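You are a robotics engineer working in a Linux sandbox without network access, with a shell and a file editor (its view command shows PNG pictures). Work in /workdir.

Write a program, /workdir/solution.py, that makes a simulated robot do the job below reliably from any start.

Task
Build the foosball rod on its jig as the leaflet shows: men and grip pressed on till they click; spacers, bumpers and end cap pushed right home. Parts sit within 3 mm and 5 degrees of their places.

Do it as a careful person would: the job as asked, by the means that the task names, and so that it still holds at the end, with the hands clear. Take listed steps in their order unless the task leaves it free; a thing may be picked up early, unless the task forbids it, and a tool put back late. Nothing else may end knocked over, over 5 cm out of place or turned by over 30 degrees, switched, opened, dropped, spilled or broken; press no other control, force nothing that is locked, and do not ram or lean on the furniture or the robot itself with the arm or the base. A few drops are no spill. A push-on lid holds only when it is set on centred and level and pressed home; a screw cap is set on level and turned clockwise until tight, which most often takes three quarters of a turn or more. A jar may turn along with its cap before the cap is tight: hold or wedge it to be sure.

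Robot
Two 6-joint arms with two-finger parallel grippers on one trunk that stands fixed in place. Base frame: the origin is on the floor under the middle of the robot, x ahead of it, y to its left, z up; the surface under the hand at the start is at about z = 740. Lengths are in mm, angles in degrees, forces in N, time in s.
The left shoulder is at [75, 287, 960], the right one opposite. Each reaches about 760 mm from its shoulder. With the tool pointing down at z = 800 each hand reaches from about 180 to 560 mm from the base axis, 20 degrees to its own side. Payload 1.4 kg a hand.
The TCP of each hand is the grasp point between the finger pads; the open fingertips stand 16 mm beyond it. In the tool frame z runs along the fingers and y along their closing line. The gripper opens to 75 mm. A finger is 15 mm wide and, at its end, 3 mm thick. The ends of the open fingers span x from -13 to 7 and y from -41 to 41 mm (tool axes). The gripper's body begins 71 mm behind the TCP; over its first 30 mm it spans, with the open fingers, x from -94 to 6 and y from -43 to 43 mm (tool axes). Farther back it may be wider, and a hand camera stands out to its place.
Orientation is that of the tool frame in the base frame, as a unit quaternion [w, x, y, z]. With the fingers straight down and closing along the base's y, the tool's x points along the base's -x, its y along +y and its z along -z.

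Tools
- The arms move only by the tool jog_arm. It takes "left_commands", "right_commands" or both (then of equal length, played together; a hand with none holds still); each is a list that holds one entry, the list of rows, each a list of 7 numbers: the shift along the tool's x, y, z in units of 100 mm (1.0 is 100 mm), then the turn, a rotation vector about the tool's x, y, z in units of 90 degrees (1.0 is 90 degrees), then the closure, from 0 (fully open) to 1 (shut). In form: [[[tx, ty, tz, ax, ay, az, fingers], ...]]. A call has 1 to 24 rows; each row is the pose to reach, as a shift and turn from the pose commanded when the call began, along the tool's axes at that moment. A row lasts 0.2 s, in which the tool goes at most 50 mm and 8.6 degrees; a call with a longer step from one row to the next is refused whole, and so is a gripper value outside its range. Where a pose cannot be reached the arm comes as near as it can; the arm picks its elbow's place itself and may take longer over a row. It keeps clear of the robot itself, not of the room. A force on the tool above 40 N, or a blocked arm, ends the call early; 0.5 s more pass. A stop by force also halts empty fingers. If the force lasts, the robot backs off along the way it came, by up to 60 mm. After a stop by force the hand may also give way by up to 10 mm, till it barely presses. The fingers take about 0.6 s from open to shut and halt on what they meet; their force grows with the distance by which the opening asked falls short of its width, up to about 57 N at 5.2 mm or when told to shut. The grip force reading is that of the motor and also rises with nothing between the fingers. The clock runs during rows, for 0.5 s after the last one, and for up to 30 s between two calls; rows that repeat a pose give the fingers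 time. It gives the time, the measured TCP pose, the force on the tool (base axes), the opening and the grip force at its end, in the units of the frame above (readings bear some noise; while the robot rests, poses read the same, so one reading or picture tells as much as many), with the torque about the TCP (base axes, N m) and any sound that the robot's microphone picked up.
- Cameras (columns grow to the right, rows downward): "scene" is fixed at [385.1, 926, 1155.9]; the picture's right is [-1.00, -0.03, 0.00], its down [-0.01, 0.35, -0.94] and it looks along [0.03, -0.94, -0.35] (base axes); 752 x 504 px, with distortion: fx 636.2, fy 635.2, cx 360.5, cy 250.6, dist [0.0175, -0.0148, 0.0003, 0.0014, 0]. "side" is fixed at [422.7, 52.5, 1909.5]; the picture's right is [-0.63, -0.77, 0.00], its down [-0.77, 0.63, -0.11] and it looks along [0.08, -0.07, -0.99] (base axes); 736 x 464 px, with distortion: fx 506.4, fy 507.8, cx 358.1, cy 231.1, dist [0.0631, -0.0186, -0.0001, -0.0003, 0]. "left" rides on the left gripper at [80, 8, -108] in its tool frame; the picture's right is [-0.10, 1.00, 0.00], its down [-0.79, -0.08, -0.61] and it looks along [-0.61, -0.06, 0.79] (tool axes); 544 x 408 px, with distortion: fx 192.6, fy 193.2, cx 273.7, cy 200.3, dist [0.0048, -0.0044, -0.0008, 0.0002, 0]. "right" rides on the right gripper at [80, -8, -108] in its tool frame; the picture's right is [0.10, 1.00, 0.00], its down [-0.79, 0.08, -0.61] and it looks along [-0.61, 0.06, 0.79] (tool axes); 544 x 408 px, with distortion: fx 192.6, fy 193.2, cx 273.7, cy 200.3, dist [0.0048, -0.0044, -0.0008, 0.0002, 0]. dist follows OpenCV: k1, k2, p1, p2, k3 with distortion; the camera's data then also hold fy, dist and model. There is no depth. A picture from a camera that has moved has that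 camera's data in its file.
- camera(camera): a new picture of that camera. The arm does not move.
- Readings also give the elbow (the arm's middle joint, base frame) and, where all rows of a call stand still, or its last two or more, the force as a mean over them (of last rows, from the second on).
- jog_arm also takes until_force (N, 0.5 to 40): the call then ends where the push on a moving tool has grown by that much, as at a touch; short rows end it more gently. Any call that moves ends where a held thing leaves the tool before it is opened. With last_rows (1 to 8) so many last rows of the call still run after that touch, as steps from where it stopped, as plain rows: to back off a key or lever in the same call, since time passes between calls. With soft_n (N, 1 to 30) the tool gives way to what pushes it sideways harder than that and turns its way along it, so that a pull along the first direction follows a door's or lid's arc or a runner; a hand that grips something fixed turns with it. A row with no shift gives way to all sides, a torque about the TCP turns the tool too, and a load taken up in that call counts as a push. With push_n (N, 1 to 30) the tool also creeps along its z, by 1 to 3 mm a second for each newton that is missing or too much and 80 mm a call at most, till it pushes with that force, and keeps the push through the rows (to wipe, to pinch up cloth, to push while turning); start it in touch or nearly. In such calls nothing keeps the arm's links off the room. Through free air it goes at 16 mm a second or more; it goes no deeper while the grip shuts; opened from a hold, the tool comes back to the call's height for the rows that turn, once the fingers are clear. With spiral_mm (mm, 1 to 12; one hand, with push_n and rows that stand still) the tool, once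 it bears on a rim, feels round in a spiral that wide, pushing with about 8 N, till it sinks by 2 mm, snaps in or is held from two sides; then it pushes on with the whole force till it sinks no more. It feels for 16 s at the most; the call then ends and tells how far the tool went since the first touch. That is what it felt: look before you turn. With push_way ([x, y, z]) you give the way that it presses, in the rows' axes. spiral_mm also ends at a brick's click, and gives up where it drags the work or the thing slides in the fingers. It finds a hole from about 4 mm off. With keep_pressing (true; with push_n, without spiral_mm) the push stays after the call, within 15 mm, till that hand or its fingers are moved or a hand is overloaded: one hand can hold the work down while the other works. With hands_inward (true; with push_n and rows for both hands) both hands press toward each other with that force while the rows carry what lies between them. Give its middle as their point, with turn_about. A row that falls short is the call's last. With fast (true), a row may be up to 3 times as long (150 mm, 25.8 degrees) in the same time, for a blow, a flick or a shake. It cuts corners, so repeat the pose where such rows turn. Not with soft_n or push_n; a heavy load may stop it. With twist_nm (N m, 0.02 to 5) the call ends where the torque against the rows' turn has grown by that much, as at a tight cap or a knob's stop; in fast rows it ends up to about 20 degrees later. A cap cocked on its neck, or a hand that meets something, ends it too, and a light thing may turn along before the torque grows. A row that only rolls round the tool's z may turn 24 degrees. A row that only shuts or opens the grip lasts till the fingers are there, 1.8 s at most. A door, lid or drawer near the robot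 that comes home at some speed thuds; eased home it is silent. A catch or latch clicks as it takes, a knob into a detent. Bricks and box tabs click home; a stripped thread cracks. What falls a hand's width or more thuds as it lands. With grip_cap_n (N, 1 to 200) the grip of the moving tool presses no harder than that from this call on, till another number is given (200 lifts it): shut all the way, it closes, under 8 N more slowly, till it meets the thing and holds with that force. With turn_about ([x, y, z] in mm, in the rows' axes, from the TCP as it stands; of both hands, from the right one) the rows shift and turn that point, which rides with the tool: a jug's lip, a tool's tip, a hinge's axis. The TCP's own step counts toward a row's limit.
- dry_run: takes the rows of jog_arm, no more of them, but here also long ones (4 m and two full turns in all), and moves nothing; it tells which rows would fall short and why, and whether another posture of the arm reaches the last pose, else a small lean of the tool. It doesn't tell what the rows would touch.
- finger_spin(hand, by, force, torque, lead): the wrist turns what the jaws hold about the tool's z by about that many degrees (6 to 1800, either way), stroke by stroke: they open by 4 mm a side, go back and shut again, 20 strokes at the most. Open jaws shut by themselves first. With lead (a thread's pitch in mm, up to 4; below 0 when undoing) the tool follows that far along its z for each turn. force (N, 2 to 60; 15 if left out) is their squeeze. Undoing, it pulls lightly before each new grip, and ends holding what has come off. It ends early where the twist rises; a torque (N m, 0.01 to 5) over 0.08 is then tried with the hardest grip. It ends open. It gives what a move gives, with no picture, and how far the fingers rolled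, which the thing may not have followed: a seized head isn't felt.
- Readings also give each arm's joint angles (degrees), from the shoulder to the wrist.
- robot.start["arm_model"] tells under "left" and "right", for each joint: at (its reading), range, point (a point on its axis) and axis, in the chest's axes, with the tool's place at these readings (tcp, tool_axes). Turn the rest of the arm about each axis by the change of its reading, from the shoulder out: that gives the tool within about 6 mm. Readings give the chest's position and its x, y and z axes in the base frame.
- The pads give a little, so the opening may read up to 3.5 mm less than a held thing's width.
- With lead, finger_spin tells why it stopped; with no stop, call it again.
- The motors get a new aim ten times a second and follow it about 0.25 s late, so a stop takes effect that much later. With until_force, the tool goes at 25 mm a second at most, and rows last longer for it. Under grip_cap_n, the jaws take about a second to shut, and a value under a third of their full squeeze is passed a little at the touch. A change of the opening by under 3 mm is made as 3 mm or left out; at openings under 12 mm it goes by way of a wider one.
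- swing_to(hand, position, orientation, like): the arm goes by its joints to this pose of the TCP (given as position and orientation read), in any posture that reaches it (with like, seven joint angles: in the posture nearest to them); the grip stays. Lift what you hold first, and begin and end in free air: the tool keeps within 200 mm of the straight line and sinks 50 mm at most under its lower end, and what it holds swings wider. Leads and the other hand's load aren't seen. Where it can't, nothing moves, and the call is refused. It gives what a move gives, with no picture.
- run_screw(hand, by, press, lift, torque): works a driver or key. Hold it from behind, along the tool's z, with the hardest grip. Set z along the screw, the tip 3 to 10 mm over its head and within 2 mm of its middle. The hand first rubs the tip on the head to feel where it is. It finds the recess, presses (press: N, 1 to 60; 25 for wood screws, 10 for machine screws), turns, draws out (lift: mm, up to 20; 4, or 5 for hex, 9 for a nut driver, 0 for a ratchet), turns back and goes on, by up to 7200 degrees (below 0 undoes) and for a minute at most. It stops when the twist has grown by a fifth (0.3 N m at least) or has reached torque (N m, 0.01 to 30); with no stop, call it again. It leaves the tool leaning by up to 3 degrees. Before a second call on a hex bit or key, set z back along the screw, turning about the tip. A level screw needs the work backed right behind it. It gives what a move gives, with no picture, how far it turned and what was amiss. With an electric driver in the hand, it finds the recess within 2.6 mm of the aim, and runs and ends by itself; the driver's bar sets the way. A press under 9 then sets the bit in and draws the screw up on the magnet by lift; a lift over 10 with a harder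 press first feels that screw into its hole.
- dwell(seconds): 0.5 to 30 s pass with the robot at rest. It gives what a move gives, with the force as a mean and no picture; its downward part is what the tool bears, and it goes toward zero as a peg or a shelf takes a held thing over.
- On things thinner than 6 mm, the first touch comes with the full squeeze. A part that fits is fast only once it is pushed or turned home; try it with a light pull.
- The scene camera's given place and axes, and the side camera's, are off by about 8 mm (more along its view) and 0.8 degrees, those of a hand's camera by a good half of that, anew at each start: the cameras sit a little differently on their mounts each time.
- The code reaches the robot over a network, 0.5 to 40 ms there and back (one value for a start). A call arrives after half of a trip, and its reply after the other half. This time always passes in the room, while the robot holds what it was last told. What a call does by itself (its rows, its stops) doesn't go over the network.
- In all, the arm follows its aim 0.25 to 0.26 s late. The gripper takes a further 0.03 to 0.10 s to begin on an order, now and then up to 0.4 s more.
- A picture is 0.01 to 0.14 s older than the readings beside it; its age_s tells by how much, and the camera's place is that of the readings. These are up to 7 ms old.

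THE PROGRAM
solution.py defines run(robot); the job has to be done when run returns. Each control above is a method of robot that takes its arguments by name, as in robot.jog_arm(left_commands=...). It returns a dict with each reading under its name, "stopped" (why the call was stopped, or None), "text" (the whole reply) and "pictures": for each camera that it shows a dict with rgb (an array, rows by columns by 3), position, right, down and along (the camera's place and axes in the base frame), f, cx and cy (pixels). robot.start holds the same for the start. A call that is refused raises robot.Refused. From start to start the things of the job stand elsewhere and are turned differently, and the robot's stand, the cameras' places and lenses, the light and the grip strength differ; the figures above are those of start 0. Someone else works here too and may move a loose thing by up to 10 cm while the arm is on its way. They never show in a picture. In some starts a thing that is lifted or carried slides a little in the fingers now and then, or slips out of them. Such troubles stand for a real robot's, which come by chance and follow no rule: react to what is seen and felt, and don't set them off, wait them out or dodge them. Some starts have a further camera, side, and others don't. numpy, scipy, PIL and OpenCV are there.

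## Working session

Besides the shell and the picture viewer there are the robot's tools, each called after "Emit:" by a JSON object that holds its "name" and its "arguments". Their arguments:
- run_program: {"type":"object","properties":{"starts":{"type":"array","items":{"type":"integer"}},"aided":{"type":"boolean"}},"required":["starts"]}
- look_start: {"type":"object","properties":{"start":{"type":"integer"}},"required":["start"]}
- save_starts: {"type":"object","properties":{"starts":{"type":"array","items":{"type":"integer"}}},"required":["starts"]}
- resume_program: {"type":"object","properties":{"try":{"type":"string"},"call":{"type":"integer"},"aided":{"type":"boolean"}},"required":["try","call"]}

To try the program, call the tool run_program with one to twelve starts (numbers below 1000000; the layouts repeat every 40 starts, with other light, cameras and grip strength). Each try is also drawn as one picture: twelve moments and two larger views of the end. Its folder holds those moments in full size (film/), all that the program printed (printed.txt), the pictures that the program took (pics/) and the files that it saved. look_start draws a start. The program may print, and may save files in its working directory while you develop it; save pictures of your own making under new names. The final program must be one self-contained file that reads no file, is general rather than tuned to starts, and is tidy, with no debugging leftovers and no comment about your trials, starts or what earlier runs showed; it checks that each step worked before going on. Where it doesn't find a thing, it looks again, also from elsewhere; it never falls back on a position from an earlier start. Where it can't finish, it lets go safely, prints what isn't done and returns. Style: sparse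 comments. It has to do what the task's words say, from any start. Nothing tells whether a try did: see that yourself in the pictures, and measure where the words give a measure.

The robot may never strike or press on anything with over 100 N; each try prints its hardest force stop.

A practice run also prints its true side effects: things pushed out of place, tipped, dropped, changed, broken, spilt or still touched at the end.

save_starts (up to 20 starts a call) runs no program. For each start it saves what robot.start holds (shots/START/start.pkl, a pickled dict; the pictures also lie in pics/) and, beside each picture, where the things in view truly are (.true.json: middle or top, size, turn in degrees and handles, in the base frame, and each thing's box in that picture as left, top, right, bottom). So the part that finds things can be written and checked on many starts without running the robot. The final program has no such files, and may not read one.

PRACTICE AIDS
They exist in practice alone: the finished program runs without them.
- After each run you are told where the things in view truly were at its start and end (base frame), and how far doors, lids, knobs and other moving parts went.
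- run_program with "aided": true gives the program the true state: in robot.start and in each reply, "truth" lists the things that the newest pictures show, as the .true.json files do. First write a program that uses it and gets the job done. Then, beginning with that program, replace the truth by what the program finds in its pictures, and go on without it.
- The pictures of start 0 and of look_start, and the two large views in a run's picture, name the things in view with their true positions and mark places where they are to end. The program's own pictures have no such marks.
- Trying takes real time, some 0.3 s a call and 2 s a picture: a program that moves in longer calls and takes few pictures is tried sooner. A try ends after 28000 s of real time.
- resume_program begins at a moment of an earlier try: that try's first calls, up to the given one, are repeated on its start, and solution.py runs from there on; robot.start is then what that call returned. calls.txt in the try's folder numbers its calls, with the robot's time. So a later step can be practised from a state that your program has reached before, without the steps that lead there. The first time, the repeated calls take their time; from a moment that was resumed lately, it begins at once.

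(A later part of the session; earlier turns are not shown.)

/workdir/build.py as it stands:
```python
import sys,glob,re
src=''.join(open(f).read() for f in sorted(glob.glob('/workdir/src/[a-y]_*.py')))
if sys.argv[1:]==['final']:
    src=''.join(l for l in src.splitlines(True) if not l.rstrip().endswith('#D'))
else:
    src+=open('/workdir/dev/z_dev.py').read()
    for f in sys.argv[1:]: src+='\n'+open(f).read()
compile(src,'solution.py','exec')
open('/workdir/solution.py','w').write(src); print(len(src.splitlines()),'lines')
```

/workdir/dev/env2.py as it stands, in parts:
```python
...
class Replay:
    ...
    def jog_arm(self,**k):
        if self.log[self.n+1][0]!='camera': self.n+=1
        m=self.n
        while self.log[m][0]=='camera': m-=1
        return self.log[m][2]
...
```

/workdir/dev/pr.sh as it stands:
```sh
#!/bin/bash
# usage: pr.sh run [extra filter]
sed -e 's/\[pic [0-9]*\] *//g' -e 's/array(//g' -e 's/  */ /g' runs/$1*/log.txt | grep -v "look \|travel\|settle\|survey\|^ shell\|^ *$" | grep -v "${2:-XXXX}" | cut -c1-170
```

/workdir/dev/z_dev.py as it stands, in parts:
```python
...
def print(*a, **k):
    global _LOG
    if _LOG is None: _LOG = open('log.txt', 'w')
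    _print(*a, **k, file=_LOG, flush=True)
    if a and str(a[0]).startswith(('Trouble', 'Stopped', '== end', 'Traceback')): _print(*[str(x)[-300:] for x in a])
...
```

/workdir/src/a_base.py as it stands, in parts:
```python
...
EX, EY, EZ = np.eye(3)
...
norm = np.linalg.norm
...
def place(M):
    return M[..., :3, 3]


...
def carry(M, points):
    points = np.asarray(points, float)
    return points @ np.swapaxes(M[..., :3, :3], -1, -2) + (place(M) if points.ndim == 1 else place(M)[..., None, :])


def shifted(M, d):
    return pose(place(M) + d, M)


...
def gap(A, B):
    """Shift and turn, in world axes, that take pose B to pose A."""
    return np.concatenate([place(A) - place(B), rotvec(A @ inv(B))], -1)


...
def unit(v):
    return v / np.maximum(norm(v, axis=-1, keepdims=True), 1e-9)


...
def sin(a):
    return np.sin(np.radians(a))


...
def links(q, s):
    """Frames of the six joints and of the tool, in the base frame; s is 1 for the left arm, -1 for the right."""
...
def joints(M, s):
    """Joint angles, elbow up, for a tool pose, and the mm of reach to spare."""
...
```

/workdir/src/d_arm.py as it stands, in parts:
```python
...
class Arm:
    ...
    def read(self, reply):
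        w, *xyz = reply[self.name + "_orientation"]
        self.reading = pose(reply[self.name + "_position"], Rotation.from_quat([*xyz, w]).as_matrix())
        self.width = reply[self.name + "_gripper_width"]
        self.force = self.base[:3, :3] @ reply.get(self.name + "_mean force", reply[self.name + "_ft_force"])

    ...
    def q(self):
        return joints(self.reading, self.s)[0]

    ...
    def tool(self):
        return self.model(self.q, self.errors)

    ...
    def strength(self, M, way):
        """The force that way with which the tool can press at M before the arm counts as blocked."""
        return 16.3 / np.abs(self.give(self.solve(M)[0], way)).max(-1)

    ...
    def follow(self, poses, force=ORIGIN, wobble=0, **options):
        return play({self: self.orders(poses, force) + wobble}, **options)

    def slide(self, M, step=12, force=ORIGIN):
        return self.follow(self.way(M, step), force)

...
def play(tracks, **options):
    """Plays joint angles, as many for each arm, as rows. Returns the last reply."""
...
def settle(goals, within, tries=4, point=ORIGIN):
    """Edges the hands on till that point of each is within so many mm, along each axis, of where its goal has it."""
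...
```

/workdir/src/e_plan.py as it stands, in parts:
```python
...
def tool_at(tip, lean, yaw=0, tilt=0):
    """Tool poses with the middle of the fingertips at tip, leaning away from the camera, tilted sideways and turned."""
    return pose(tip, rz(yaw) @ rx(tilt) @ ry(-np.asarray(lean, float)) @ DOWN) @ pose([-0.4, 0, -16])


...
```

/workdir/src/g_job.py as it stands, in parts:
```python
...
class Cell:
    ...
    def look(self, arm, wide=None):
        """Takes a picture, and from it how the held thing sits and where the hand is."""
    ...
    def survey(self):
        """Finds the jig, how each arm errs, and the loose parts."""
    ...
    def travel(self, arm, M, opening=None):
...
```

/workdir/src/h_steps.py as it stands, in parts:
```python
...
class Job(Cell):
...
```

View /workdir/runs/020_start11/film.png

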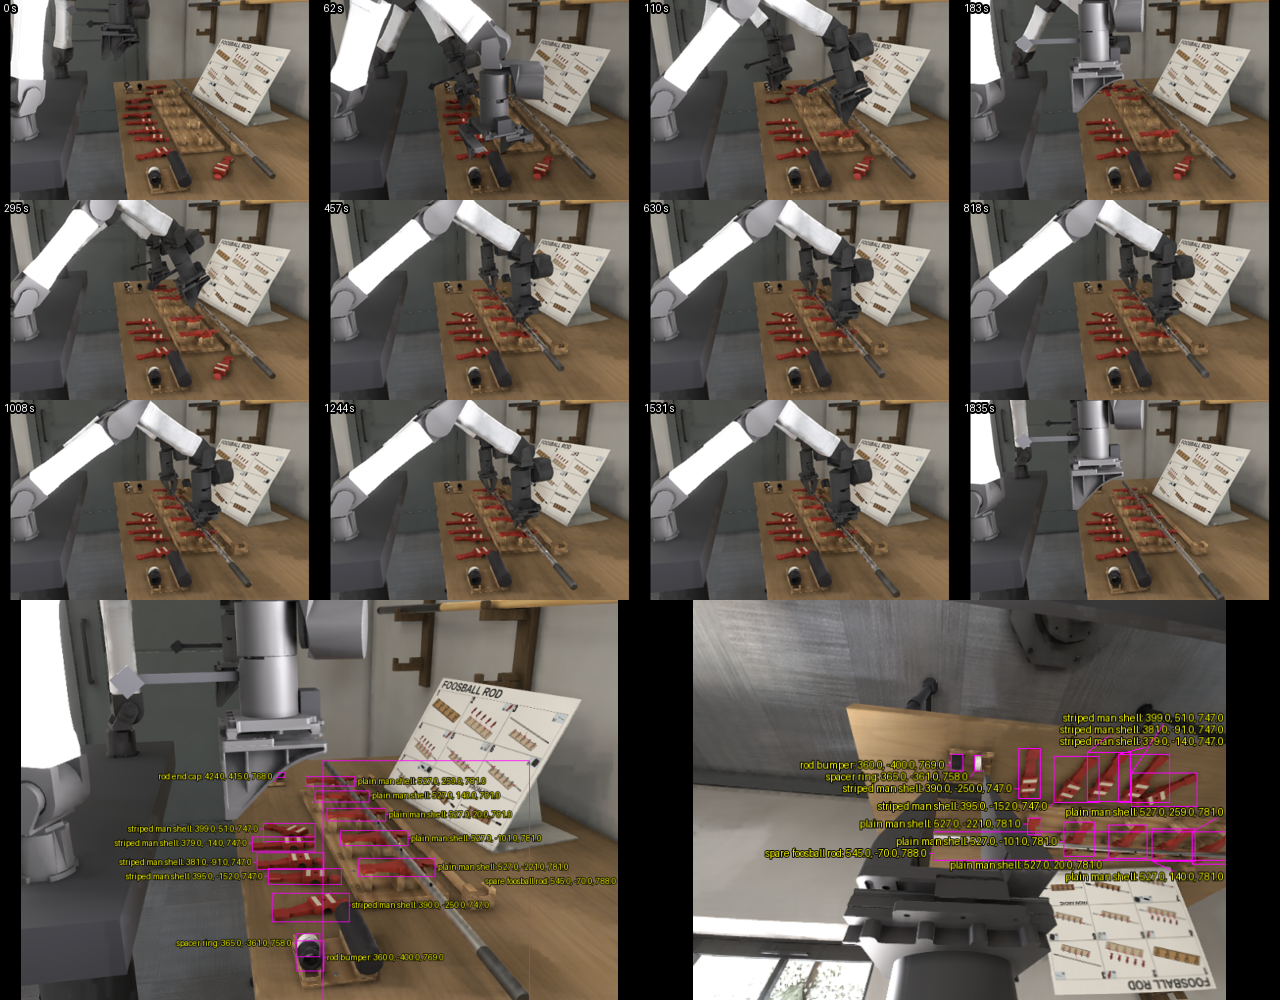

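```bash
cd /workdir; grep -c "" runs/020_*/log.txt | tr '\n' ' '; echo; grep -H "SLID\|thud\|slipped\|left the tool\|leaves" runs/0*/log.txt 2>/dev/null | cut -c1-170 | tail -50; grep -H "STOP" runs/020*/log.txt | cut -c1-200 | head -20; grep -H "Trouble\|Stopped" runs/020*/log.txt | cut -c1-150
```

```text
runs/020_start0/log.txt:725 runs/020_start1/log.txt:991 runs/020_start10/log.txt:436 runs/020_start11/log.txt:1895 runs/020_start12/log.txt:739 runs/020_start14/log.txt:402 runs/020_start15/log.txt:365 runs/020_start16/log.txt:514 runs/020_start5/log.txt:1004 runs/020_start6/log.txt:402 runs/020_start7/log.txt:334 runs/020_start9/log.txt:363 
runs/020_start16/log.txt:    HEARD 415 heard: thud
runs/020_start16/log.txt:  STOP stopped in row 13 (right hand): the held thing left the tool; the commanded pose is now the measured one
runs/020_start5/log.txt:    SLID 0.53 205 [ 2.1  2.5 -2.2 10.7  0.8 17.5]
runs/020_start0/log.txt:  STOP stopped in row 2 (left hand): the arm was blocked; the commanded pose is now the measured one
runs/020_start0/log.txt:  STOP stopped in row 2 (right hand): the arm was blocked; the commanded pose is now the measured one
runs/020_start0/log.txt:  STOP stopped in row 2 (right hand): the arm was blocked; the commanded pose is now the measured one
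runs/020_start0/log.txt:  STOP stopped in row 2 (right hand): the arm was blocked; the commanded pose is now the measured one
runs/020_start12/log.txt:  STOP stopped in row 2 (left hand): the arm was blocked; the commanded pose is now the measured one
runs/020_start16/log.txt:  STOP stopped in row 2 (left hand): the arm was blocked; the commanded pose is now the measured one
runs/020_start16/log.txt:  STOP stopped in row 2 (right hand): the arm was blocked; the commanded pose is now the measured one
runs/020_start16/log.txt:  STOP stopped in row 4 (right hand): the arm was blocked; the commanded pose is now the measured one
runs/020_start16/log.txt:  STOP stopped in row 4 (right hand): the arm was blocked; the commanded pose is now the measured one
runs/020_start16/log.txt:  STOP stopped in row 13 (right hand): the held thing left the tool; the commanded pose is now the measured one
runs/020_start5/log.txt:  STOP stopped in row 18 (left hand): the arm was blocked; the commanded pose is now the measured one
runs/020_start5/log.txt:  STOP stopped in row 2 (left hand): the arm was blocked; the commanded pose is now the measured one
runs/020_start5/log.txt:  STOP stopped in row 2 (right hand): the arm was blocked; the commanded pose is now the measured one
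runs/020_start5/log.txt:  STOP stopped in row 2 (right hand): the arm was blocked; the commanded pose is now the measured one
runs/020_start5/log.txt:  STOP stopped in row 2 (left hand): the arm was blocked; the commanded pose is now the measured one
runs/020_start5/log.txt:  STOP stopped in row 4 (left hand): the arm was blocked; the commanded pose is now the measured one
runs/020_start1/log.txt:Trouble with the plain shells: the plain isn't where it was expected.
runs/020_start1/log.txt:Trouble with the right bumper: the bumper isn't where it was expected.
runs/020_start1/log.txt:Trouble with the right bumper: a bumper wasn't found.
runs/020_start1/log.txt:Trouble with the right bumper: a bumper wasn't found.
runs/020_start1/log.txt:Trouble with the right bumper: a bumper wasn't found.
runs/020_start1/log.txt:Trouble with the right bumper: a bumper wasn't found.
runs/020_start1/log.txt:Trouble with the right bumper: the bumper isn't where it was expected.
runs/020_start1/log.txt:Stopped: the bumper isn't where it was expected. Not done: the right bumper, the left cap, the right grip
runs/020_start10/log.txt:Trouble with the rod: the striped isn't where it was expected.
runs/020_start10/log.txt:Trouble with the rod: the striped isn't where it was expected.
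runs/020_start10/log.txt:Trouble with the rod: the striped isn't where it was expected.
runs/020_start10/log.txt:Trouble with the rod: the striped isn't where it was expected.
runs/020_start10/log.txt:Trouble with the rod: the striped isn't where it was expected.
runs/020_start10/log.txt:Trouble with the rod: the striped isn't where it was expected.
runs/020_start11/log.txt:Stopped: the rod took too many tries. Not done: the rod, the striped shells, the left spacer, the right spacer, the left bump
runs/020_start14/log.txt:Trouble with the plain shells: the plain isn't where it was expected.
runs/020_start14/log.txt:Trouble with the plain shells: the plain lies where it can't be taken.
runs/020_start14/log.txt:Trouble with the plain shells: the plain lies where it can't be taken.
runs/020_start14/log.txt:Trouble with the plain shells: the plain lies where it can't be taken.
runs/020_start14/log.txt:Trouble with the plain shells: the plain lies where it can't be taken.
runs/020_start14/log.txt:Trouble with the plain shells: the plain lies where it can't be taken.
runs/020_start14/log.txt:Trouble with the plain shells: the plain lies where it can't be taken.
runs/020_start14/log.txt:Stopped: the plain lies where it can't be taken. Not done: the plain shells, the rod, the striped shells, the left spacer, th
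runs/020_start15/log.txt:Trouble with the rod: the striped isn't where it was expected.
runs/020_start16/log.txt:Trouble with the striped shells: a striped shell doesn't click.
runs/020_start16/log.txt:Stopped: there is no place to put the striped. Not done: the striped shells, the left spacer, the right spacer, the left bump
runs/020_start5/log.txt:Trouble with the left bumper: the bumper isn't where it was expected.
runs/020_start6/log.txt:Trouble with the plain shells: the plain isn't where it was expected.
runs/020_start6/log.txt:Trouble with the plain shells: the plain isn't where it was expected.
runs/020_start6/log.txt:Trouble with the plain shells: the plain isn't where it was expected.
runs/020_start6/log.txt:Trouble with the plain shells: the plain isn't where it was expected.
runs/020_start6/log.txt:Trouble with the plain shells: the plain isn't where it was expected.
runs/020_start6/log.txt:Trouble with the plain shells: the plain isn't where it was expected.
runs/020_start6/log.txt:Trouble with the plain shells: the plain isn't where it was expected.
runs/020_start6/log.txt:Stopped: the plain isn't where it was expected. Not done: the plain shells, the rod, the striped shells, the left spacer, the 
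runs/020_start7/log.txt:Trouble with the rod: there is no place to put the striped.
runs/020_start7/log.txt:Stopped: there is no place to put the striped. Not done: the rod, the striped shells, the left spacer, the right spacer, the l
runs/020_start9/log.txt:Trouble with the plain shells: the plain isn't where it was expected.
runs/020_start9/log.txt:Trouble with the plain shells: the plain isn't where it was expected.
runs/020_start9/log.txt:Trouble with the plain shells: the plain isn't where it was expected.
runs/020_start9/log.txt:Trouble with the plain shells: the plain isn't where it was expected.
runs/020_start9/log.txt:Trouble with the plain shells: the plain isn't where it was expected.
runs/020_start9/log.txt:Trouble with the plain shells: the plain isn't where it was expected.
runs/020_start9/log.txt:Trouble with the plain shells: the plain isn't where it was expected.
runs/020_start9/log.txt:Stopped: the plain isn't where it was expected. Not done: the plain shells, the rod, the striped shells, the left spacer, the 
```

```bash
cd /workdir; ls -la --time-style=full-iso runs/020_start0/solution.py runs/020_start*/film.png | awk '{print $7,$9}'; cat runs/020_start0/printed.txt | head; cat runs/020_start0/calls.txt | sed -n '1,3p;600,603p' | cut -c1-200; ls shots | tr '\n' ' '
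```

```text
00:00:00.000000000 runs/020_start0/film.png
14:41:14.911635662 runs/020_start0/solution.py
00:00:00.000000000 runs/020_start1/film.png
00:00:00.000000000 runs/020_start10/film.png
00:00:00.000000000 runs/020_start11/film.png
00:00:00.000000000 runs/020_start12/film.png
00:00:00.000000000 runs/020_start14/film.png
00:00:00.000000000 runs/020_start15/film.png
00:00:00.000000000 runs/020_start16/film.png
00:00:00.000000000 runs/020_start5/film.png
00:00:00.000000000 runs/020_start6/film.png
00:00:00.000000000 runs/020_start7/film.png
00:00:00.000000000 runs/020_start9/film.png
== end 614 t=850.3 cpu=62
1 4.9 s jog_arm
2 7.4 s jog_arm
3 7.5 s camera
600 826.6 s jog_arm
601 828.5 s jog_arm
602 830.9 s jog_arm
603 832.0 s jog_arm
0 1 10 11 12 13 14 15 16 17 18 19 2 20 21 22 23 24 25 26 27 28 29 3 30 31 32 33 34 35 36 37 38 39 4 5 6 7 8 9 
```

```bash
cd /workdir; tail -62 runs/020_start16/log.txt | cut -c1-150; grep -n -B8 -A6 "SLID" runs/020_start5/log.txt | cut -c1-150
```

```text
    [pic 357]    look right 0.55 900 [ 0.1 -0.4 -0.6  0.   0.3  0.1] sd [0.32 0.42 0.27]
    refind 0.69 225 [ 2.1 -0.3 -1.1 -0.2 -1.4 -0.5]
    [pic 359]    look right 0.58 900 [ 1.  -1.   0.8  0.  -0.1 -0.2] sd [0.37 0.34 0.22]
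    refind 0.64 225 [ 0.7 -0.4 -0.1 -0.1  0.   0. ]
    settle 2 [[-1.3, 0.8, 2.0]]
    settle 2 [[-0.1, -0.3, 1.2]]
    gripped 29.2 53.1 [ 0.4  0.4 -0.8 -1.  -1.2 -0.5]
    [pic 367]    in hand 0.58 397 [ 0.6  0.2 -0.7  0.1  0.7  0.1]
    look right 0.55 900 [ 0.  -0.3  0.1  0.  -0.1 -0. ] sd [0.37 0.36 0.23]
    travel [ 1.9  0.7 -4.2 -0.6  0.5 -0.1]
    [pic 369]    in hand 0.53 397 [-0.   0.2 -0.5 -0.2 -0.4  0.2]
    look right 0.46 880 [-0.7  0.6 -0.3 -0.   0.1  0.1] sd [0.1  0.11 0.08]
    settle 0 [[-0.3, -0.3, 0.7]]
    [pic 371]    in hand 0.47 396 [0.9 0.2 0.7 0.1 1.7 0.1]
    look right 0.45 900 [ 0.  -0.2 -0.1  0.  -0.  -0. ] sd [0.09 0.12 0.07]
    over [-0.1  0.2 -1.7 -0.2  2.  -0.4]
    [pic 373]    in hand 0.53 399 [-0.1  0.2 -0.2  0.1 -0.4  0.3]
    look right 0.47 900 [-0.5  0.1  0.2 -0.  -0.1  0. ] sd [0.09 0.12 0.07]
    down [ 2.  -0.6  2.   0.2 -2.1 -0.4] [ 2.8  2.5 -0.4]
    press 12 [ 4.8  2.5 10.9]
  STOP stopped in row 2 (right hand): the arm was blocked; the commanded pose is now the measured one
    press 17 [-0.6 -0.2  2.3]
    settle 4 [[0.7, 0.3, 2.1]]
    [pic 382]    in hand 0.43 393 [0.9 0.2 0.4 0.5 2.4 0.1]
    look right 0.45 900 [ 0.1 -0.1 -0.4 -0.  -0.  -0. ] sd [0.09 0.13 0.08]
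    over [-3.2 -0.1 -3.5 -1.3  4.8  0.1]
    settle 3 [[-0.3, 0.5, -0.0]]
    [pic 387]    in hand 0.63 390 [0.7 0.2 0.4 0.3 6.8 0. ]
    look right 0.45 900 [ 0.5 -0.9  0.5 -0.  -0.1 -0. ] sd [0.1  0.12 0.08]
    over [-2.4  0.4 -1.3 -0.7  6.8  0.5]
    settle 0 [[-0.1, -0.0, 0.2]]
    [pic 389]    in hand 0.62 391 [ 0.8  0.2  0.3  0.2  6.9 -0.1]
    look right 0.47 900 [-1.   1.1  0.2 -0.  -0.1  0.1] sd [0.1  0.11 0.07]
    over [-0.2 -1.5 -0.4 -0.8  2.5  0.7]
    [pic 391]    in hand 0.52 397 [-0.4  0.1 -0.5  0.1  0.3  0.6]
    look right 0.46 900 [-0.9  0.2 -2.1  0.   0.2  0. ] sd [0.09 0.12 0.07]
    down [ 0.8  1.2  6.1 -0.6 -4.8  0.7] [-1.  -0.5  4. ]
  STOP stopped in row 4 (right hand): the arm was blocked; the commanded pose is now the measured one
    press 12 [ 0.7 -0.4  0.9]
    settle 4 [[-0.4, -0.6, 0.7]]
    [pic 399]    in hand 0.65 406 [ 1.3  0.1 -0.9  0.6  5.3 -0.1]
    look right 0.48 900 [-0.2  0.9  0.6  0.   0.1  0. ] sd [0.09 0.12 0.07]
    over [-3.1 -0.1 -3.7 -1.1  5.6 -0. ]
    settle 4 [[0.6, 0.6, -0.6]]
    [pic 405]    in hand 0.63 389 [ 0.4  0.2 -0.1  0.1  7.6  0.1]
    look right 0.49 900 [ 0.7 -1.4  0.3 -0.  -0.1 -0.1] sd [0.1  0.12 0.07]
    over [-2.   1.6  0.2 -0.6  3.7  0.7]
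    settle 0 [[0.0, 0.4, 1.6]]
    [pic 407]    in hand 0.64 406 [ 1.5  0.2 -1.2  0.1  5.4 -0.2]
    look right 0.47 900 [-0.2  0.1  0.7 -0.  -0.   0. ] sd [0.09 0.12 0.07]
    over [-1.8 -0.9 -1.4 -0.7 -0.4  0.8]
    [pic 409]    in hand 0.64 399 [ 1.3  0.1 -0.9  0.6  5.3 -0. ]
    look right 0.47 900 [ 0.1 -0.8 -2.   0.   0.1 -0. ] sd [0.09 0.11 0.07]
    down [ 0.2  2.   2.3 -0.7  1.2  0.4] [0.1 0.9 3.7]
  STOP stopped in row 4 (right hand): the arm was blocked; the commanded pose is now the measured one
    press 12 [-0.2 -1.7  0.8]
Trouble with the striped shells: a striped shell doesn't click.
Stopped: there is no place to put the striped. Not done: the striped shells, the left spacer, the right spacer, the left bumper, the right bumper, the
== checkpoint 413 t=515.2 cpu=52
    HEARD 415 heard: thud
  STOP stopped in row 13 (right hand): the held thing left the tool; the commanded pose is now the measured one
== end 415 t=520.2 cpu=52
374-    [pic 301]    look right 0.46 900 [-0.7 -0.4  0.1  0.   0.  -0.3] sd [0.17 0.17 0.25]
375-    refind 0.56 248 [ 1.3 -0.4 -0.6  0.8  0.6 -0.4]
376-    [pic 303]    look right 0.41 900 [-0.4 -0.8  0.4  0.1  0.1 -0. ] sd [0.12 0.09 0.18]
377-    refind 0.52 202 [ 0.2 -0.3 -0.1  0.  -0.3  0.4]
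378-    settle 0 [[-0.3, -0.6, 1.6]]
379-    settle 0 [[0.2, -1.0, 1.2]]
380-    gripped 29.3 58.7 [ 0.9  1.5 -0.6  0.3  0.2 -0.6]
381-    [pic 307]    in hand 0.17 242 [ 0.2 -0.7  0.7 -0.9  2.1  1. ]
382:    SLID 0.53 205 [ 2.1  2.5 -2.2 10.7  0.8 17.5]
383-    look right 0.42 900 [-0.1  0.1  0.6 -0.1  0.1 -0.1] sd [0.11 0.11 0.17]
384-    stage at [-120.   60.    0.] [  0.   0. -75.] 1.1060761312186067
385-    travel [-0.2 -0.1  0.2 -0.1  0.   0. ]
386-    [pic 310]    in hand 0.58 210 [ 1.2 -0.1 -1.2  0.9  0.2 -0.1]
387-    look right 0.53 900 [-0.2 -0.7  0.5 -0.   0.   0.1] sd [0.08 0.22 0.17]
388-    [pic 315]    look right 0.53 900 [ 0.6  0.5  0.6  0.2 -0.1 -0.1] sd [0.1  0.19 0.19]
```

View /workdir/runs/020_start16/film.png

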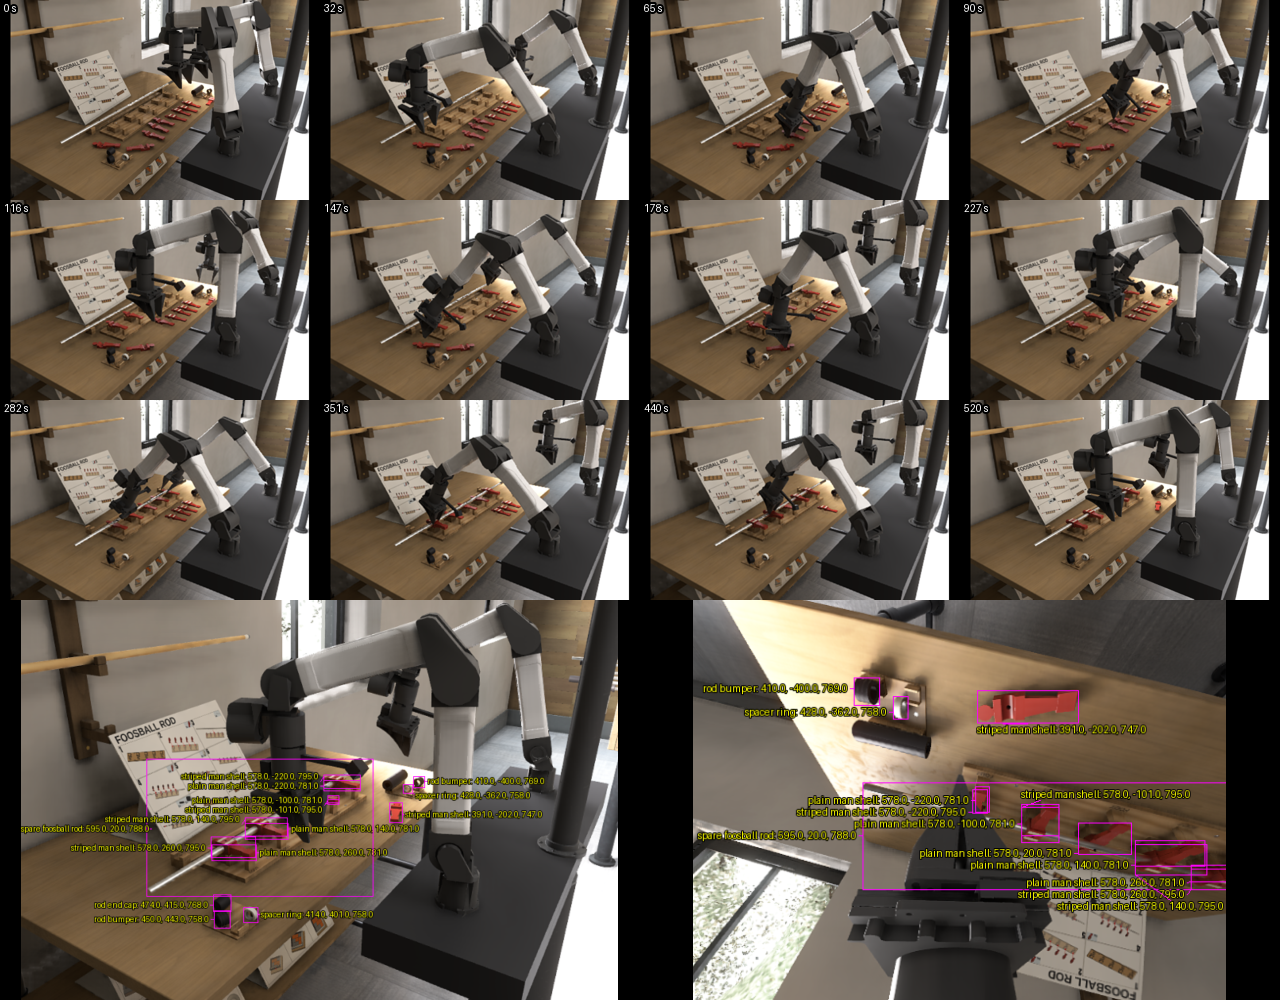

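```bash
cd /workdir; for s in 0 5 12; do echo "-- $s"; grep -n "press\|STOP\|HEARD\|^striped at\|^grip at" runs/020_start$s/log.txt | cut -c1-90 | awk -F: '{$1="";print}' | tr -s ' ' | tr '\n' '|' | sed 's/stopped in //g; s/the commanded pose[^|]*//g; s/heard: //g' | cut -c1-1500; echo; done; dev/pr.sh 020_start0 | tail -32; cat dev/a5.py
```

```text
-- 0
 striped at [-152. 23.] -45 left grasp 4 -> 4| press 12 [ 0.5 0.3 12.3]| HEARD 222 heard snap| press 17 [-0.1 0.7 16.9]| striped at [-130. -222.] 0 right grasp 4 -> 0| press 12 [ 0.4 0.1 12.4]| HEARD 245 heard snap| press 17 [ 0.5 -0.1 16.1]| striped at [-150. -165.] -8 right grasp 4 -> 1| press 12 [-0.5 0.1 10.9]| HEARD 275 heard snap| press 17 [-0.8 -0.6 15.6]| striped at [-154. -38.] 3 left grasp 5 -> 3| press 12 [-0.5 -0.4 12.9]| HEARD 301 heard snap| STOP row 2 (left hand) the arm was blocked; | press 17 [-0.9 1.7 0.5]| striped at [-130. -91.] -0 right grasp 6 -> 2| press 12 [-1.6 1.2 11.6]| STOP row 2 (right hand) the arm was blocked; | press 17 [ 0.8 0.6 -0.7]| press 12 [-1.7 1.4 13.4]| STOP row 2 (right hand) the arm was blocked; | press 17 [-1.5 -0. 1.9]| press 12 [-0.3 -0. 11.4]| HEARD 354 heard snap| STOP row 2 (right hand) the arm was blocked; | press 17 [ 0.2 -0.5 2.8]| grip at [-121. -395. 31.] [-0. 1. 0.] right grasp 203 cost 2.6| HEARD 607 heard snap|

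-- 5
 STOP row 18 (left hand) the arm was blocked; | striped at [-119. 60.] -75 left grasp 3 -> 4| press 12 [ 1.9 0.1 11.9]| press 17 [-0.2 -0.9 16.7]| press 22 [ 1.7 0.7 20.1]| press 27 [ 1.7 -0.2 25.6]| STOP row 2 (left hand) the arm was blocked; | press 32 [-1.3 0.7 4.7]| press 12 [ 1.3 0.2 14. ]| HEARD 407 heard snap| press 17 [ 3. -0.6 16.4]| striped at [-144. -236.] 9 right grasp 3 -> 0| press 12 [ 1.4 0. 10.6]| HEARD 436 heard snap| press 17 [ 2.1 0.8 14.5]| striped at [-149. 2.] -75 left grasp 4 -> 3| press 12 [ 1.6 -1.1 12.5]| HEARD 462 heard snap| press 17 [ 2.3 -1.2 15.1]| striped at [-148. -128.] 12 right grasp 5 -> 1| press 12 [ 1. 0.4 12.2]| STOP row 2 (right hand) the arm was blocked; | press 17 [-0.8 -0.4 0.9]| press 12 [ 0.7 0.2 12.3]| HEARD 512 heard snap| STOP row 2 (right hand) the arm was blocked; | press 17 [-0.7 -1.2 1.8]| striped at [-134. -65.] 5 left grasp 6 -> 2| press 12 [ 0.8 -0.5 14.1]| HEARD 539 heard snap| STOP row 2 (left hand) the arm was blocked; | press 17 [-0.2 0.3 1. ]| STOP row 4 (left hand) the arm was blocked; | grip at [-119. -394. 31.] [ 0.02 1. -0. ] right grasp 203 cost 2.4| HEARD 898 heard snap|

-- 12
 striped at [-129. -171.] 1 right grasp 3 -> 0| press 12 [ 0.7 -0. 10.7]| press 17 [ 2. -1.1 14.9]| HEARD 222 heard snap| press 22 [ 2.4 -1. 18. ]| striped at [-138. -108.] 8 right grasp 3 -> 1| press 12 [ 1.2 -0. 11.5]| HEARD 245 heard snap| press 17 [ 1. 0.3 14.9]| striped at [-134. -217.] -0 right grasp 3 -> 2| press 12 [2.8 0.1 9.3]| press 17 [ 3.6 1. 15.8]| press 22 [ 2.1 0. 19.4]| HEARD 280 heard snap| press 27 [ 2.9 0.8 22.2]| striped at [-130. -44.] 3 left grasp 5 -> 4| press 12 [-0.9 -0.8 11.6]| press 17 [-0.2 -0. 15.7]| HEARD 304 heard snap| STOP row 2 (left hand) the arm was blocked; | press 22 [-1.1 -1.1 4.7]| striped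 at [-151. 22.] -45 left grasp 4 -> 3| press 12 [ 1.2 0.8 12.2]| press 17 [-1.2 -0.5 17. ]| HEARD 349 heard snap| press 22 [-0. 0.3 19.7]| grip at [-121. -395. 31.] [ 0. 1. -0.] right grasp 202 cost 2.2| HEARD 617 heard snap|

grip at [-121. -395. 31.] [-0. 1. 0.] right grasp 203 cost 2.6
 refind 0.72 117 [-0.3 -0.5 0.6 -2.5 -0. -1.2]
 refind 0.71 122 [ 0.1 0.6 -0. -1.2 -0.3 0.5]
 gripped 30.2 21.7 [-0.2 -0.1 -3. -0.3 0.7 -0.3]
 in hand 0.68 90 [ 0. 0.2 0.1 0.1 0. -0.1]
 in hand 0.72 84 [-0.2 0.1 -0.5 0.1 1.6 -0.3]
 in hand 0.74 87 [-0.1 0.1 -0.4 0.1 0.7 -0.3]
 in hand 0.75 86 [-0.1 0.1 -0.3 0.1 0.7 -0.3]
 before [-1.2 0.2 -0.9] [0. 1. 0.01]
 in hand 0.75 86 [-0.1 0.1 -0.3 0.1 0.8 -0.3]
 before [-0.5 -0.1 0.3] [0. 1. 0.01]
 TRUE [ -0.61 -527.06 47.31] 
 enter 0 5.3 [-0.3 -0. -0.9] 29.0 
 enter 3 7.3 [-0.98 -2.4 -1.41] 29.0 
 enter 5 21.1 [-0.29 -0.8 -0.8 ] 31.4 
 drive 0.0 12 54.8 [ 0.9 0.2 -0.7 -0.1 -0.7] [ 0.67 -2.5 -0.7 ] 31.7 
 drive 3.0 8 51.1 [ 0.6 0.6 -0.8 0.3 -0.7] [-0.28 -2. -1.9 ] 31.7 
 drive 6.0 8 49.2 [ 1.5 1. -0.9 0.1 -0.5] [ 0.75 -7.8 0.39] 31.7 
 drive 9.0 8 45.4 [ 1.2 0.9 -0.6 -0. -0.6] [ 0.65 -8.7 0.89] 31.7 
 drive 12.0 8 41.4 [ 1.5 0.8 -0.4 -0.3 -0.4] [ -0.33 -11.3 0.28] 31.7 
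 drive 10.3 16 20.1 [ 1.7 1. -0.1 0.4 0.1] [ 0.26 -8.7 -0.41] 31.7 
 drive 7.7 20 -2.6 [ 1. 1.4 0.2 -0.3 0.4] [-0.05 -7.3 -0.61] 31.7 
 drive 6.3 5 -2.2 [ 0.8 1. -0.4 -0.6 -0.4] [ 0.76 -8.25 -1.46] 31.7 
 drive 9.3 5 -2.5 [ 1. 1.2 -0.2 -0.4 -0.2] [ -0.41 -10.39 -1.06] 31.7 
 drive 12.3 5 -2.8 [ 1.1 1.8 -0.1 -0.3 0. ] [ 0.69 -13.39 -1.82] 31.7 
 drive 15.3 5 -3.1 [ 1. 1.4 0.1 -0.3 -0. ] [ -0.07 -16.61 -0.86] 31.7 
 HEARD 607 heard: snap
 drive 18.3 5 -3.8 [ 0.6 1.6 0.3 -0.4 0.2] [ 0.62 -20.81 -1.68] 31.4 
 refind 0.76 119 [-0.9 -1. -0.3 -0.6 0.1 -0.9]
 left at [ -0.6 -441.7 46.9] True
== checkpoint 612 t=841.4 cpu=62
== end 614 t=850.3 cpu=62
exec(open('/workdir/dev/env2.py').read())
for name in sys.argv[1:]:
    log=load_run(name); aim={}
    def rd(r,a):
        w,*x=r[a+'_orientation']; return pose(r[a+'_position'],Rotation.from_quat([*x,w]).as_matrix())
    for a in SIDE: aim[a]=rd(log[0][2],a)
    hist=[]
    for i,(n,kw,r) in enumerate(log):
        if n!='jog_arm': continue
        for a in SIDE:
            if a+'_commands' in kw:
                row=np.array(kw[a+'_commands'][0][-1]); A=aim[a]@pose(row[:3]*100,turn(row[3:6]*90))
                d=joints(A,SIDE[a])[0]-joints(rd(r,a),SIDE[a])[0]
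                hist.append(f"{i} {a} {d.round(1)} gap {norm(gap(A,rd(r,a))[:3]):.0f} {norm(gap(A,rd(r,a))[3:]):.0f} F {r[a+'_ft_force']} {r['stopped']}")
                aim[a]=rd(r,a) if r['stopped'] else A
        if r['stopped']: print('\n'.join(h[:170] for h in hist[-3:])); print(r['text'][:300].replace('\n',' | ')); print()
```

```bash
cd /workdir; cat > dev/x9.py <<'EOF'
def experiment(robot):
    job = Job(robot)
    job.list_parts = lambda views: None
    job.survey()
    arm = job.arms[1]
    def report(tag, reply, aim):
        d = joints(aim, arm.s)[0] - arm.q
        print(tag, d.round(1), f"gap {norm(gap(aim, arm.reading)[:3]):.0f} {norm(gap(aim, arm.reading)[3:]):.0f}", arm.force.round(1), (place(arm.tool) - place(M)).round(1), reply["stopped"] and reply["stopped"][:50])
    for tag, at, lean, t, step, rows in (("A", (-10, -60, 11), 50, 0, 2, 2), ("B", (-10, -60, 11), 50, 0, 6, 12), ("C", (-10, -60, 11), 50, 0.35, 2, 2),
                                         ("D", (-10, -60, 11), 50, 0.6, 3, 3), ("E", (-60, -180, 11), 22, 0, 3, 3), ("F", (-10, -60, 11), 50, 0, 0, 0)):
        M = tool_at(np.array(at) + EZ * 6.6 * sin(lean), lean)
        job.travel(arm, shifted(M, EZ * 60), 0); job.travel(arm, shifted(M, EZ * 50), 0)
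        job.look(arm)
        arm.slide(M, 6); settle({arm: M}, 2, 2)
        h = unit((place(M) - carry(arm.base, [60, -300, 960])) * [1, 1, 0])
        way = -EZ + t * h
        print("case", tag, arm.q.round(), arm.strength(M, way))
        if tag == "F":
            for n in (10, 15, 20, 25, 30):
                r = robot.jog_arm(right_commands=[[[0, 0, 0, 0, 0, 0, 1]] * 12], push_n=n, push_way=(way @ arm.tool[:3, :3]).tolist(), keep_pressing=True)
                arm.read(r); print(n, arm.force, (place(arm.tool) - place(M)).round(1), r["stopped"], r["text"][:200].replace("\n", " | "))
            break
        for f in np.arange(step, 37, step):
            orders = arm.orders([M] * rows, np.outer(np.linspace(f - step, f, rows + 1)[1:], way))
            reply = play({arm: orders})
            if f > 9: report(f"{f}", reply, links(orders[-1], arm.s)[-1])
            if reply["stopped"]: break
        arm.follow([M] * 2)
EOF
python3 build.py dev/x9.py
```

```text
1921 lines
```

Emit:
{"name": "run_program", "arguments": {"starts": [3]}}

```text
start 3: the program ran to its end; ended at 138 s after 90 calls; force stops 0; side effects: man chest is still touched; picture: runs/021_start3/film.png
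truly, at the start (base frame, mm): plain man shell middle [614.0, 330.0, 747.0], turned 129.0 degrees; plain man shell middle [608.0, 488.0, 747.0], turned -64.0 degrees; plain man shell middle [481.0, 161.0, 747.0], turned 123.0 degrees; plain man shell middle [472.0, 76.0, 747.0], turned -87.0 degrees; plain man shell middle [502.0, 3.0, 747.0], turned -90.0 degrees; spare foosball rod middle [729.0, -30.0, 770.0], turned 0.0 degrees; spacer ring middle [460.0, 335.0, 769.0], turned 180.0 degrees; rod bumper middle [460.0, 386.0, 769.0], turned 137.0 degrees; rod end cap middle [524.0, 365.0, 768.0], turned 90.0 degrees; spacer ring middle [460.0, -395.0, 769.0], turned 0.0 degrees; rod bumper middle [495.0, -458.0, 758.0], turned 180.0 degrees; striped man shell middle [479.0, -64.0, 747.0], turned -110.0 degrees; striped man shell middle [463.0, -203.0, 747.0], turned 98.0 degrees; striped man shell middle [431.0, -435.0, 747.0], turned 11.0 degrees; striped man shell middle [651.0, -470.0, 747.0], turned -21.0 degrees; striped man shell middle [477.0, -310.0, 747.0], turned -84.0 degrees
truly, at the end (base frame, mm): plain man shell middle [614.0, 330.0, 747.0], turned 129.0 degrees; plain man shell middle [608.0, 488.0, 747.0], turned -64.0 degrees; plain man shell middle [481.0, 161.0, 747.0], turned 123.0 degrees; plain man shell middle [472.0, 76.0, 747.0], turned -87.0 degrees; plain man shell middle [502.0, 3.0, 747.0], turned -90.0 degrees; spare foosball rod middle [729.0, -30.0, 770.0], turned 0.0 degrees; spacer ring middle [460.0, 335.0, 769.0], turned 180.0 degrees; rod bumper middle [460.0, 386.0, 769.0], turned 137.0 degrees; rod end cap middle [524.0, 365.0, 768.0], turned 90.0 degrees; spacer ring middle [460.0, -395.0, 769.0], turned 0.0 degrees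; rod bumper middle [495.0, -458.0, 758.0], turned 180.0 degrees; striped man shell middle [485.0, -62.0, 747.0], turned -108.0 degrees; striped man shell middle [463.0, -203.0, 747.0], turned 98.0 degrees; striped man shell middle [431.0, -435.0, 747.0], turned 11.0 degrees; striped man shell middle [651.0, -470.0, 747.0], turned -21.0 degrees; striped man shell middle [477.0, -310.0, 747.0], turned -84.0 degrees
== end 90 t=137.5 cpu=6
```

```bash
cd /workdir; dev/pr.sh 021_start3 | cut -c1-200
```

```text
jig [634. -19. 736.]
 mount [ 2.1 1.1 -11.6 -0.4 -0.1 -0.3]
 mount [-4.1 1.7 2.9 -0.2 -0.1 -0. ]
case A [ 25. 59. 77. -3. 109. 12.] 20.227771691164186
10 [ 0. 4.6 2.3 7.4 -1.5 0.2] gap 94 14 [-2. -0.9 12. ] [-3.6 -0. -2.9] None
 STOP stopped in row 2 (right hand): the arm was blocked (hand on something outside); the commanded pose is now the measured one
12 [-0.1 5.6 2.9 10.7 -2.6 0.2] gap 122 19 [ 0.8 -0.7 -0.3] [2.7 2.1 4.2] stopped in row 2 (right hand): the arm was blocked
case B [ 25. 60. 77. -3. 109. 12.] 20.229269801387733
12 [-0.1 5.1 3.4 8.7 -2.3 0.1] gap 112 17 [-3.9 -0.1 14.7] [-2.8 0.1 -4. ] None
 STOP stopped in row 12 (right hand): the arm was blocked (hand on something outside); the commanded pose is now the measured one
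18 [-0.2 7.8 4.2 16. -4.2 0.2] gap 172 28 [-1.2 -0.1 -0.4] [1.9 1.3 1.1] stopped in row 12 (right hand): the arm was blocke
case C [ 24. 60. 77. -4. 109. 12.] 38.72295265565417
10 [ 0. 3.8 1.8 4.1 -2.3 0.5] gap 70 10 [-4.3 -1.8 9.3] [-0.7 0.1 -2.6] None
12 [-0. 4.4 2.2 5. -2.8 0.5] gap 83 12 [-7.5 -2.3 15.7] [-0.8 0.4 -3.2] None
14 [-0.1 5.1 2.7 5.5 -3.3 0.5] gap 96 14 [-6. -2.3 17.1] [-1.5 1.3 -3.4] None
16 [-0. 5.8 2.9 6.5 -3.8 0.7] gap 109 16 [-7.5 -2.2 17.6] [-1.4 0.3 -4.1] None
18 [-0. 6.5 3.5 6.9 -4.1 0.9] gap 122 17 [-8.4 -2.5 18.5] [-1.9 0.8 -4.6] None
20 [ 0.1 7.2 3.6 8.1 -4.6 1. ] gap 135 19 [-9.4 -2.8 21. ] [-1.8 -0.2 -5.1] None
22 [ 0.2 7.9 4. 8.6 -4.8 1. ] gap 147 21 [-8.7 -2.9 23.3] [-2.4 -0.7 -5.8] None
 STOP stopped in row 2 (right hand): the arm was blocked (hand on something outside); the commanded pose is now the measured one
24 [ 0.1 9.1 3.8 11.4 -6.5 1.3] gap 168 25 [ 0.5 0. -0.2] [ 2.6 -1.2 0.5] stopped in row 2 (right hand): the arm was blocked
case D [ 25. 60. 76. -3. 109. 12.] 49.07938048169883
12 [ 0.2 4.1 1.4 1.7 -2.8 0.9] gap 63 8 [-6.6 -2.6 13.3] [-0.7 0.7 -2.6] None
15 [ 0. 5.2 1.3 2.8 -3.8 1. ] gap 77 10 [-10.5 -2.5 17.2] [-1.8 2.3 -3.3] None
18 [ 0.1 6.1 1.7 3. -4.6 1.2] gap 91 12 [-9.3 -4.2 17.6] [-1.8 1.8 -3.5] None
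21 [ 0.2 7.2 1.9 3.5 -5.1 1.5] gap 106 13 [-11.7 -4.9 21.1] [-2.3 2. -4.1] None
24 [ 0.1 8. 2.4 3.7 -5.9 1.5] gap 120 15 [-15.7 -6.1 25.5] [-2.7 2.8 -4.9] None
27 [ 0.2 9. 2.7 4.2 -6.6 1.7] gap 134 17 [-14. -5.4 26.6] [-2.9 2.6 -5.6] None
30 [ 0.2 9.8 3. 4.7 -7.4 1.9] gap 147 19 [-16.9 -6. 29.6] [-3.9 3.3 -7.4] None
 STOP stopped in row 3 (right hand): the arm was blocked (hand on something outside); the commanded pose is now the measured one
33 [ 0.3 11.4 2.9 6.4 -9.4 2.6] gap 170 22 [-0.7 -1.8 1.9] [ 1. 0.3 -0.2] stopped in row 3 (right hand): the arm was blocked
case E [11. 59. 64. 35. 94. 5.] 44.76352820261842
12 [ 0. 4.4 3.2 2.4 -0.5 -0. ] gap 70 10 [-2. 0.1 11.5] [-0.8 0.4 -2.3] None
15 [-0.1 5.4 4. 2.7 -0.6 0. ] gap 85 12 [-0.1 0.2 14.8] [-1.9 1.2 -2.7] None
18 [-0. 6.7 4. 4.1 -0.7 0.1] gap 100 15 [-1.1 0.2 18.9] [-2.5 1. -3.4] None
21 [ 0. 7.7 4.7 4.6 -0.8 0. ] gap 115 17 [-0.9 0.1 21.1] [-3.2 0.5 -3.9] None
24 [ 0. 8.7 5.1 5.1 -0.8 0.1] gap 128 19 [ 0.1 -1.4 23.6] [-5.8 0.6 -6. ] None
27 [ 0.1 9.7 5.7 5.9 -0.9 0.1] gap 142 21 [-0.6 -0.2 28.1] [-6.3 0.6 -6.6] None
 STOP stopped in row 3 (right hand): the arm was blocked (hand on something outside); the commanded pose is now the measured one
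30 [ 0.2 11.2 6.6 7.7 -1.1 0.2] gap 168 26 [-0.6 0.8 3.8] [ 1.6 0.3 -0.4] stopped in row 3 (right hand): the arm was blocked
case F [ 25. 60. 76. -2. 110. 12.] 20.256174540181423
10 [-5.79 -1.48 6.27] [ 8.9 3.1 -1.6] None time: 125.7 | left_position: [481.5, 421.3, 917.0] | left_orientation: [0.065, 0.002, 0.998, 0.005] | left_ft_force: [-0.1, 0.5
15 [-10.05 -2.2 12.41] [16.3 8.5 -2.8] None time: 128.7 | left_position: [481.5, 421.3, 917.1] | left_orientation: [0.065, 0.002, 0.998, 0.005] | left_ft_force: [-0.5, -0
20 [-11.44 -3.04 19.28] [18.3 11.1 -3.8] None time: 131.6 | left_position: [481.5, 421.3, 917.1] | left_orientation: [0.065, 0.002, 0.998, 0.005] | left_ft_force: [-0.9, 
25 [-12.42 -3.38 24.87] [19.8 14. -4.5] None time: 134.5 | left_position: [481.5, 421.3, 917.1] | left_orientation: [0.065, 0.002, 0.998, 0.005] | left_ft_force: [-1.0, -
30 [-13.63 -3.95 30. ] [22.4 18.1 -5.1] None time: 137.5 | left_position: [481.5, 421.4, 917.1] | left_orientation: [0.065, 0.002, 0.998, 0.005] | left_ft_force: [-1.4, 0
== end 90 t=137.5 cpu=6
```

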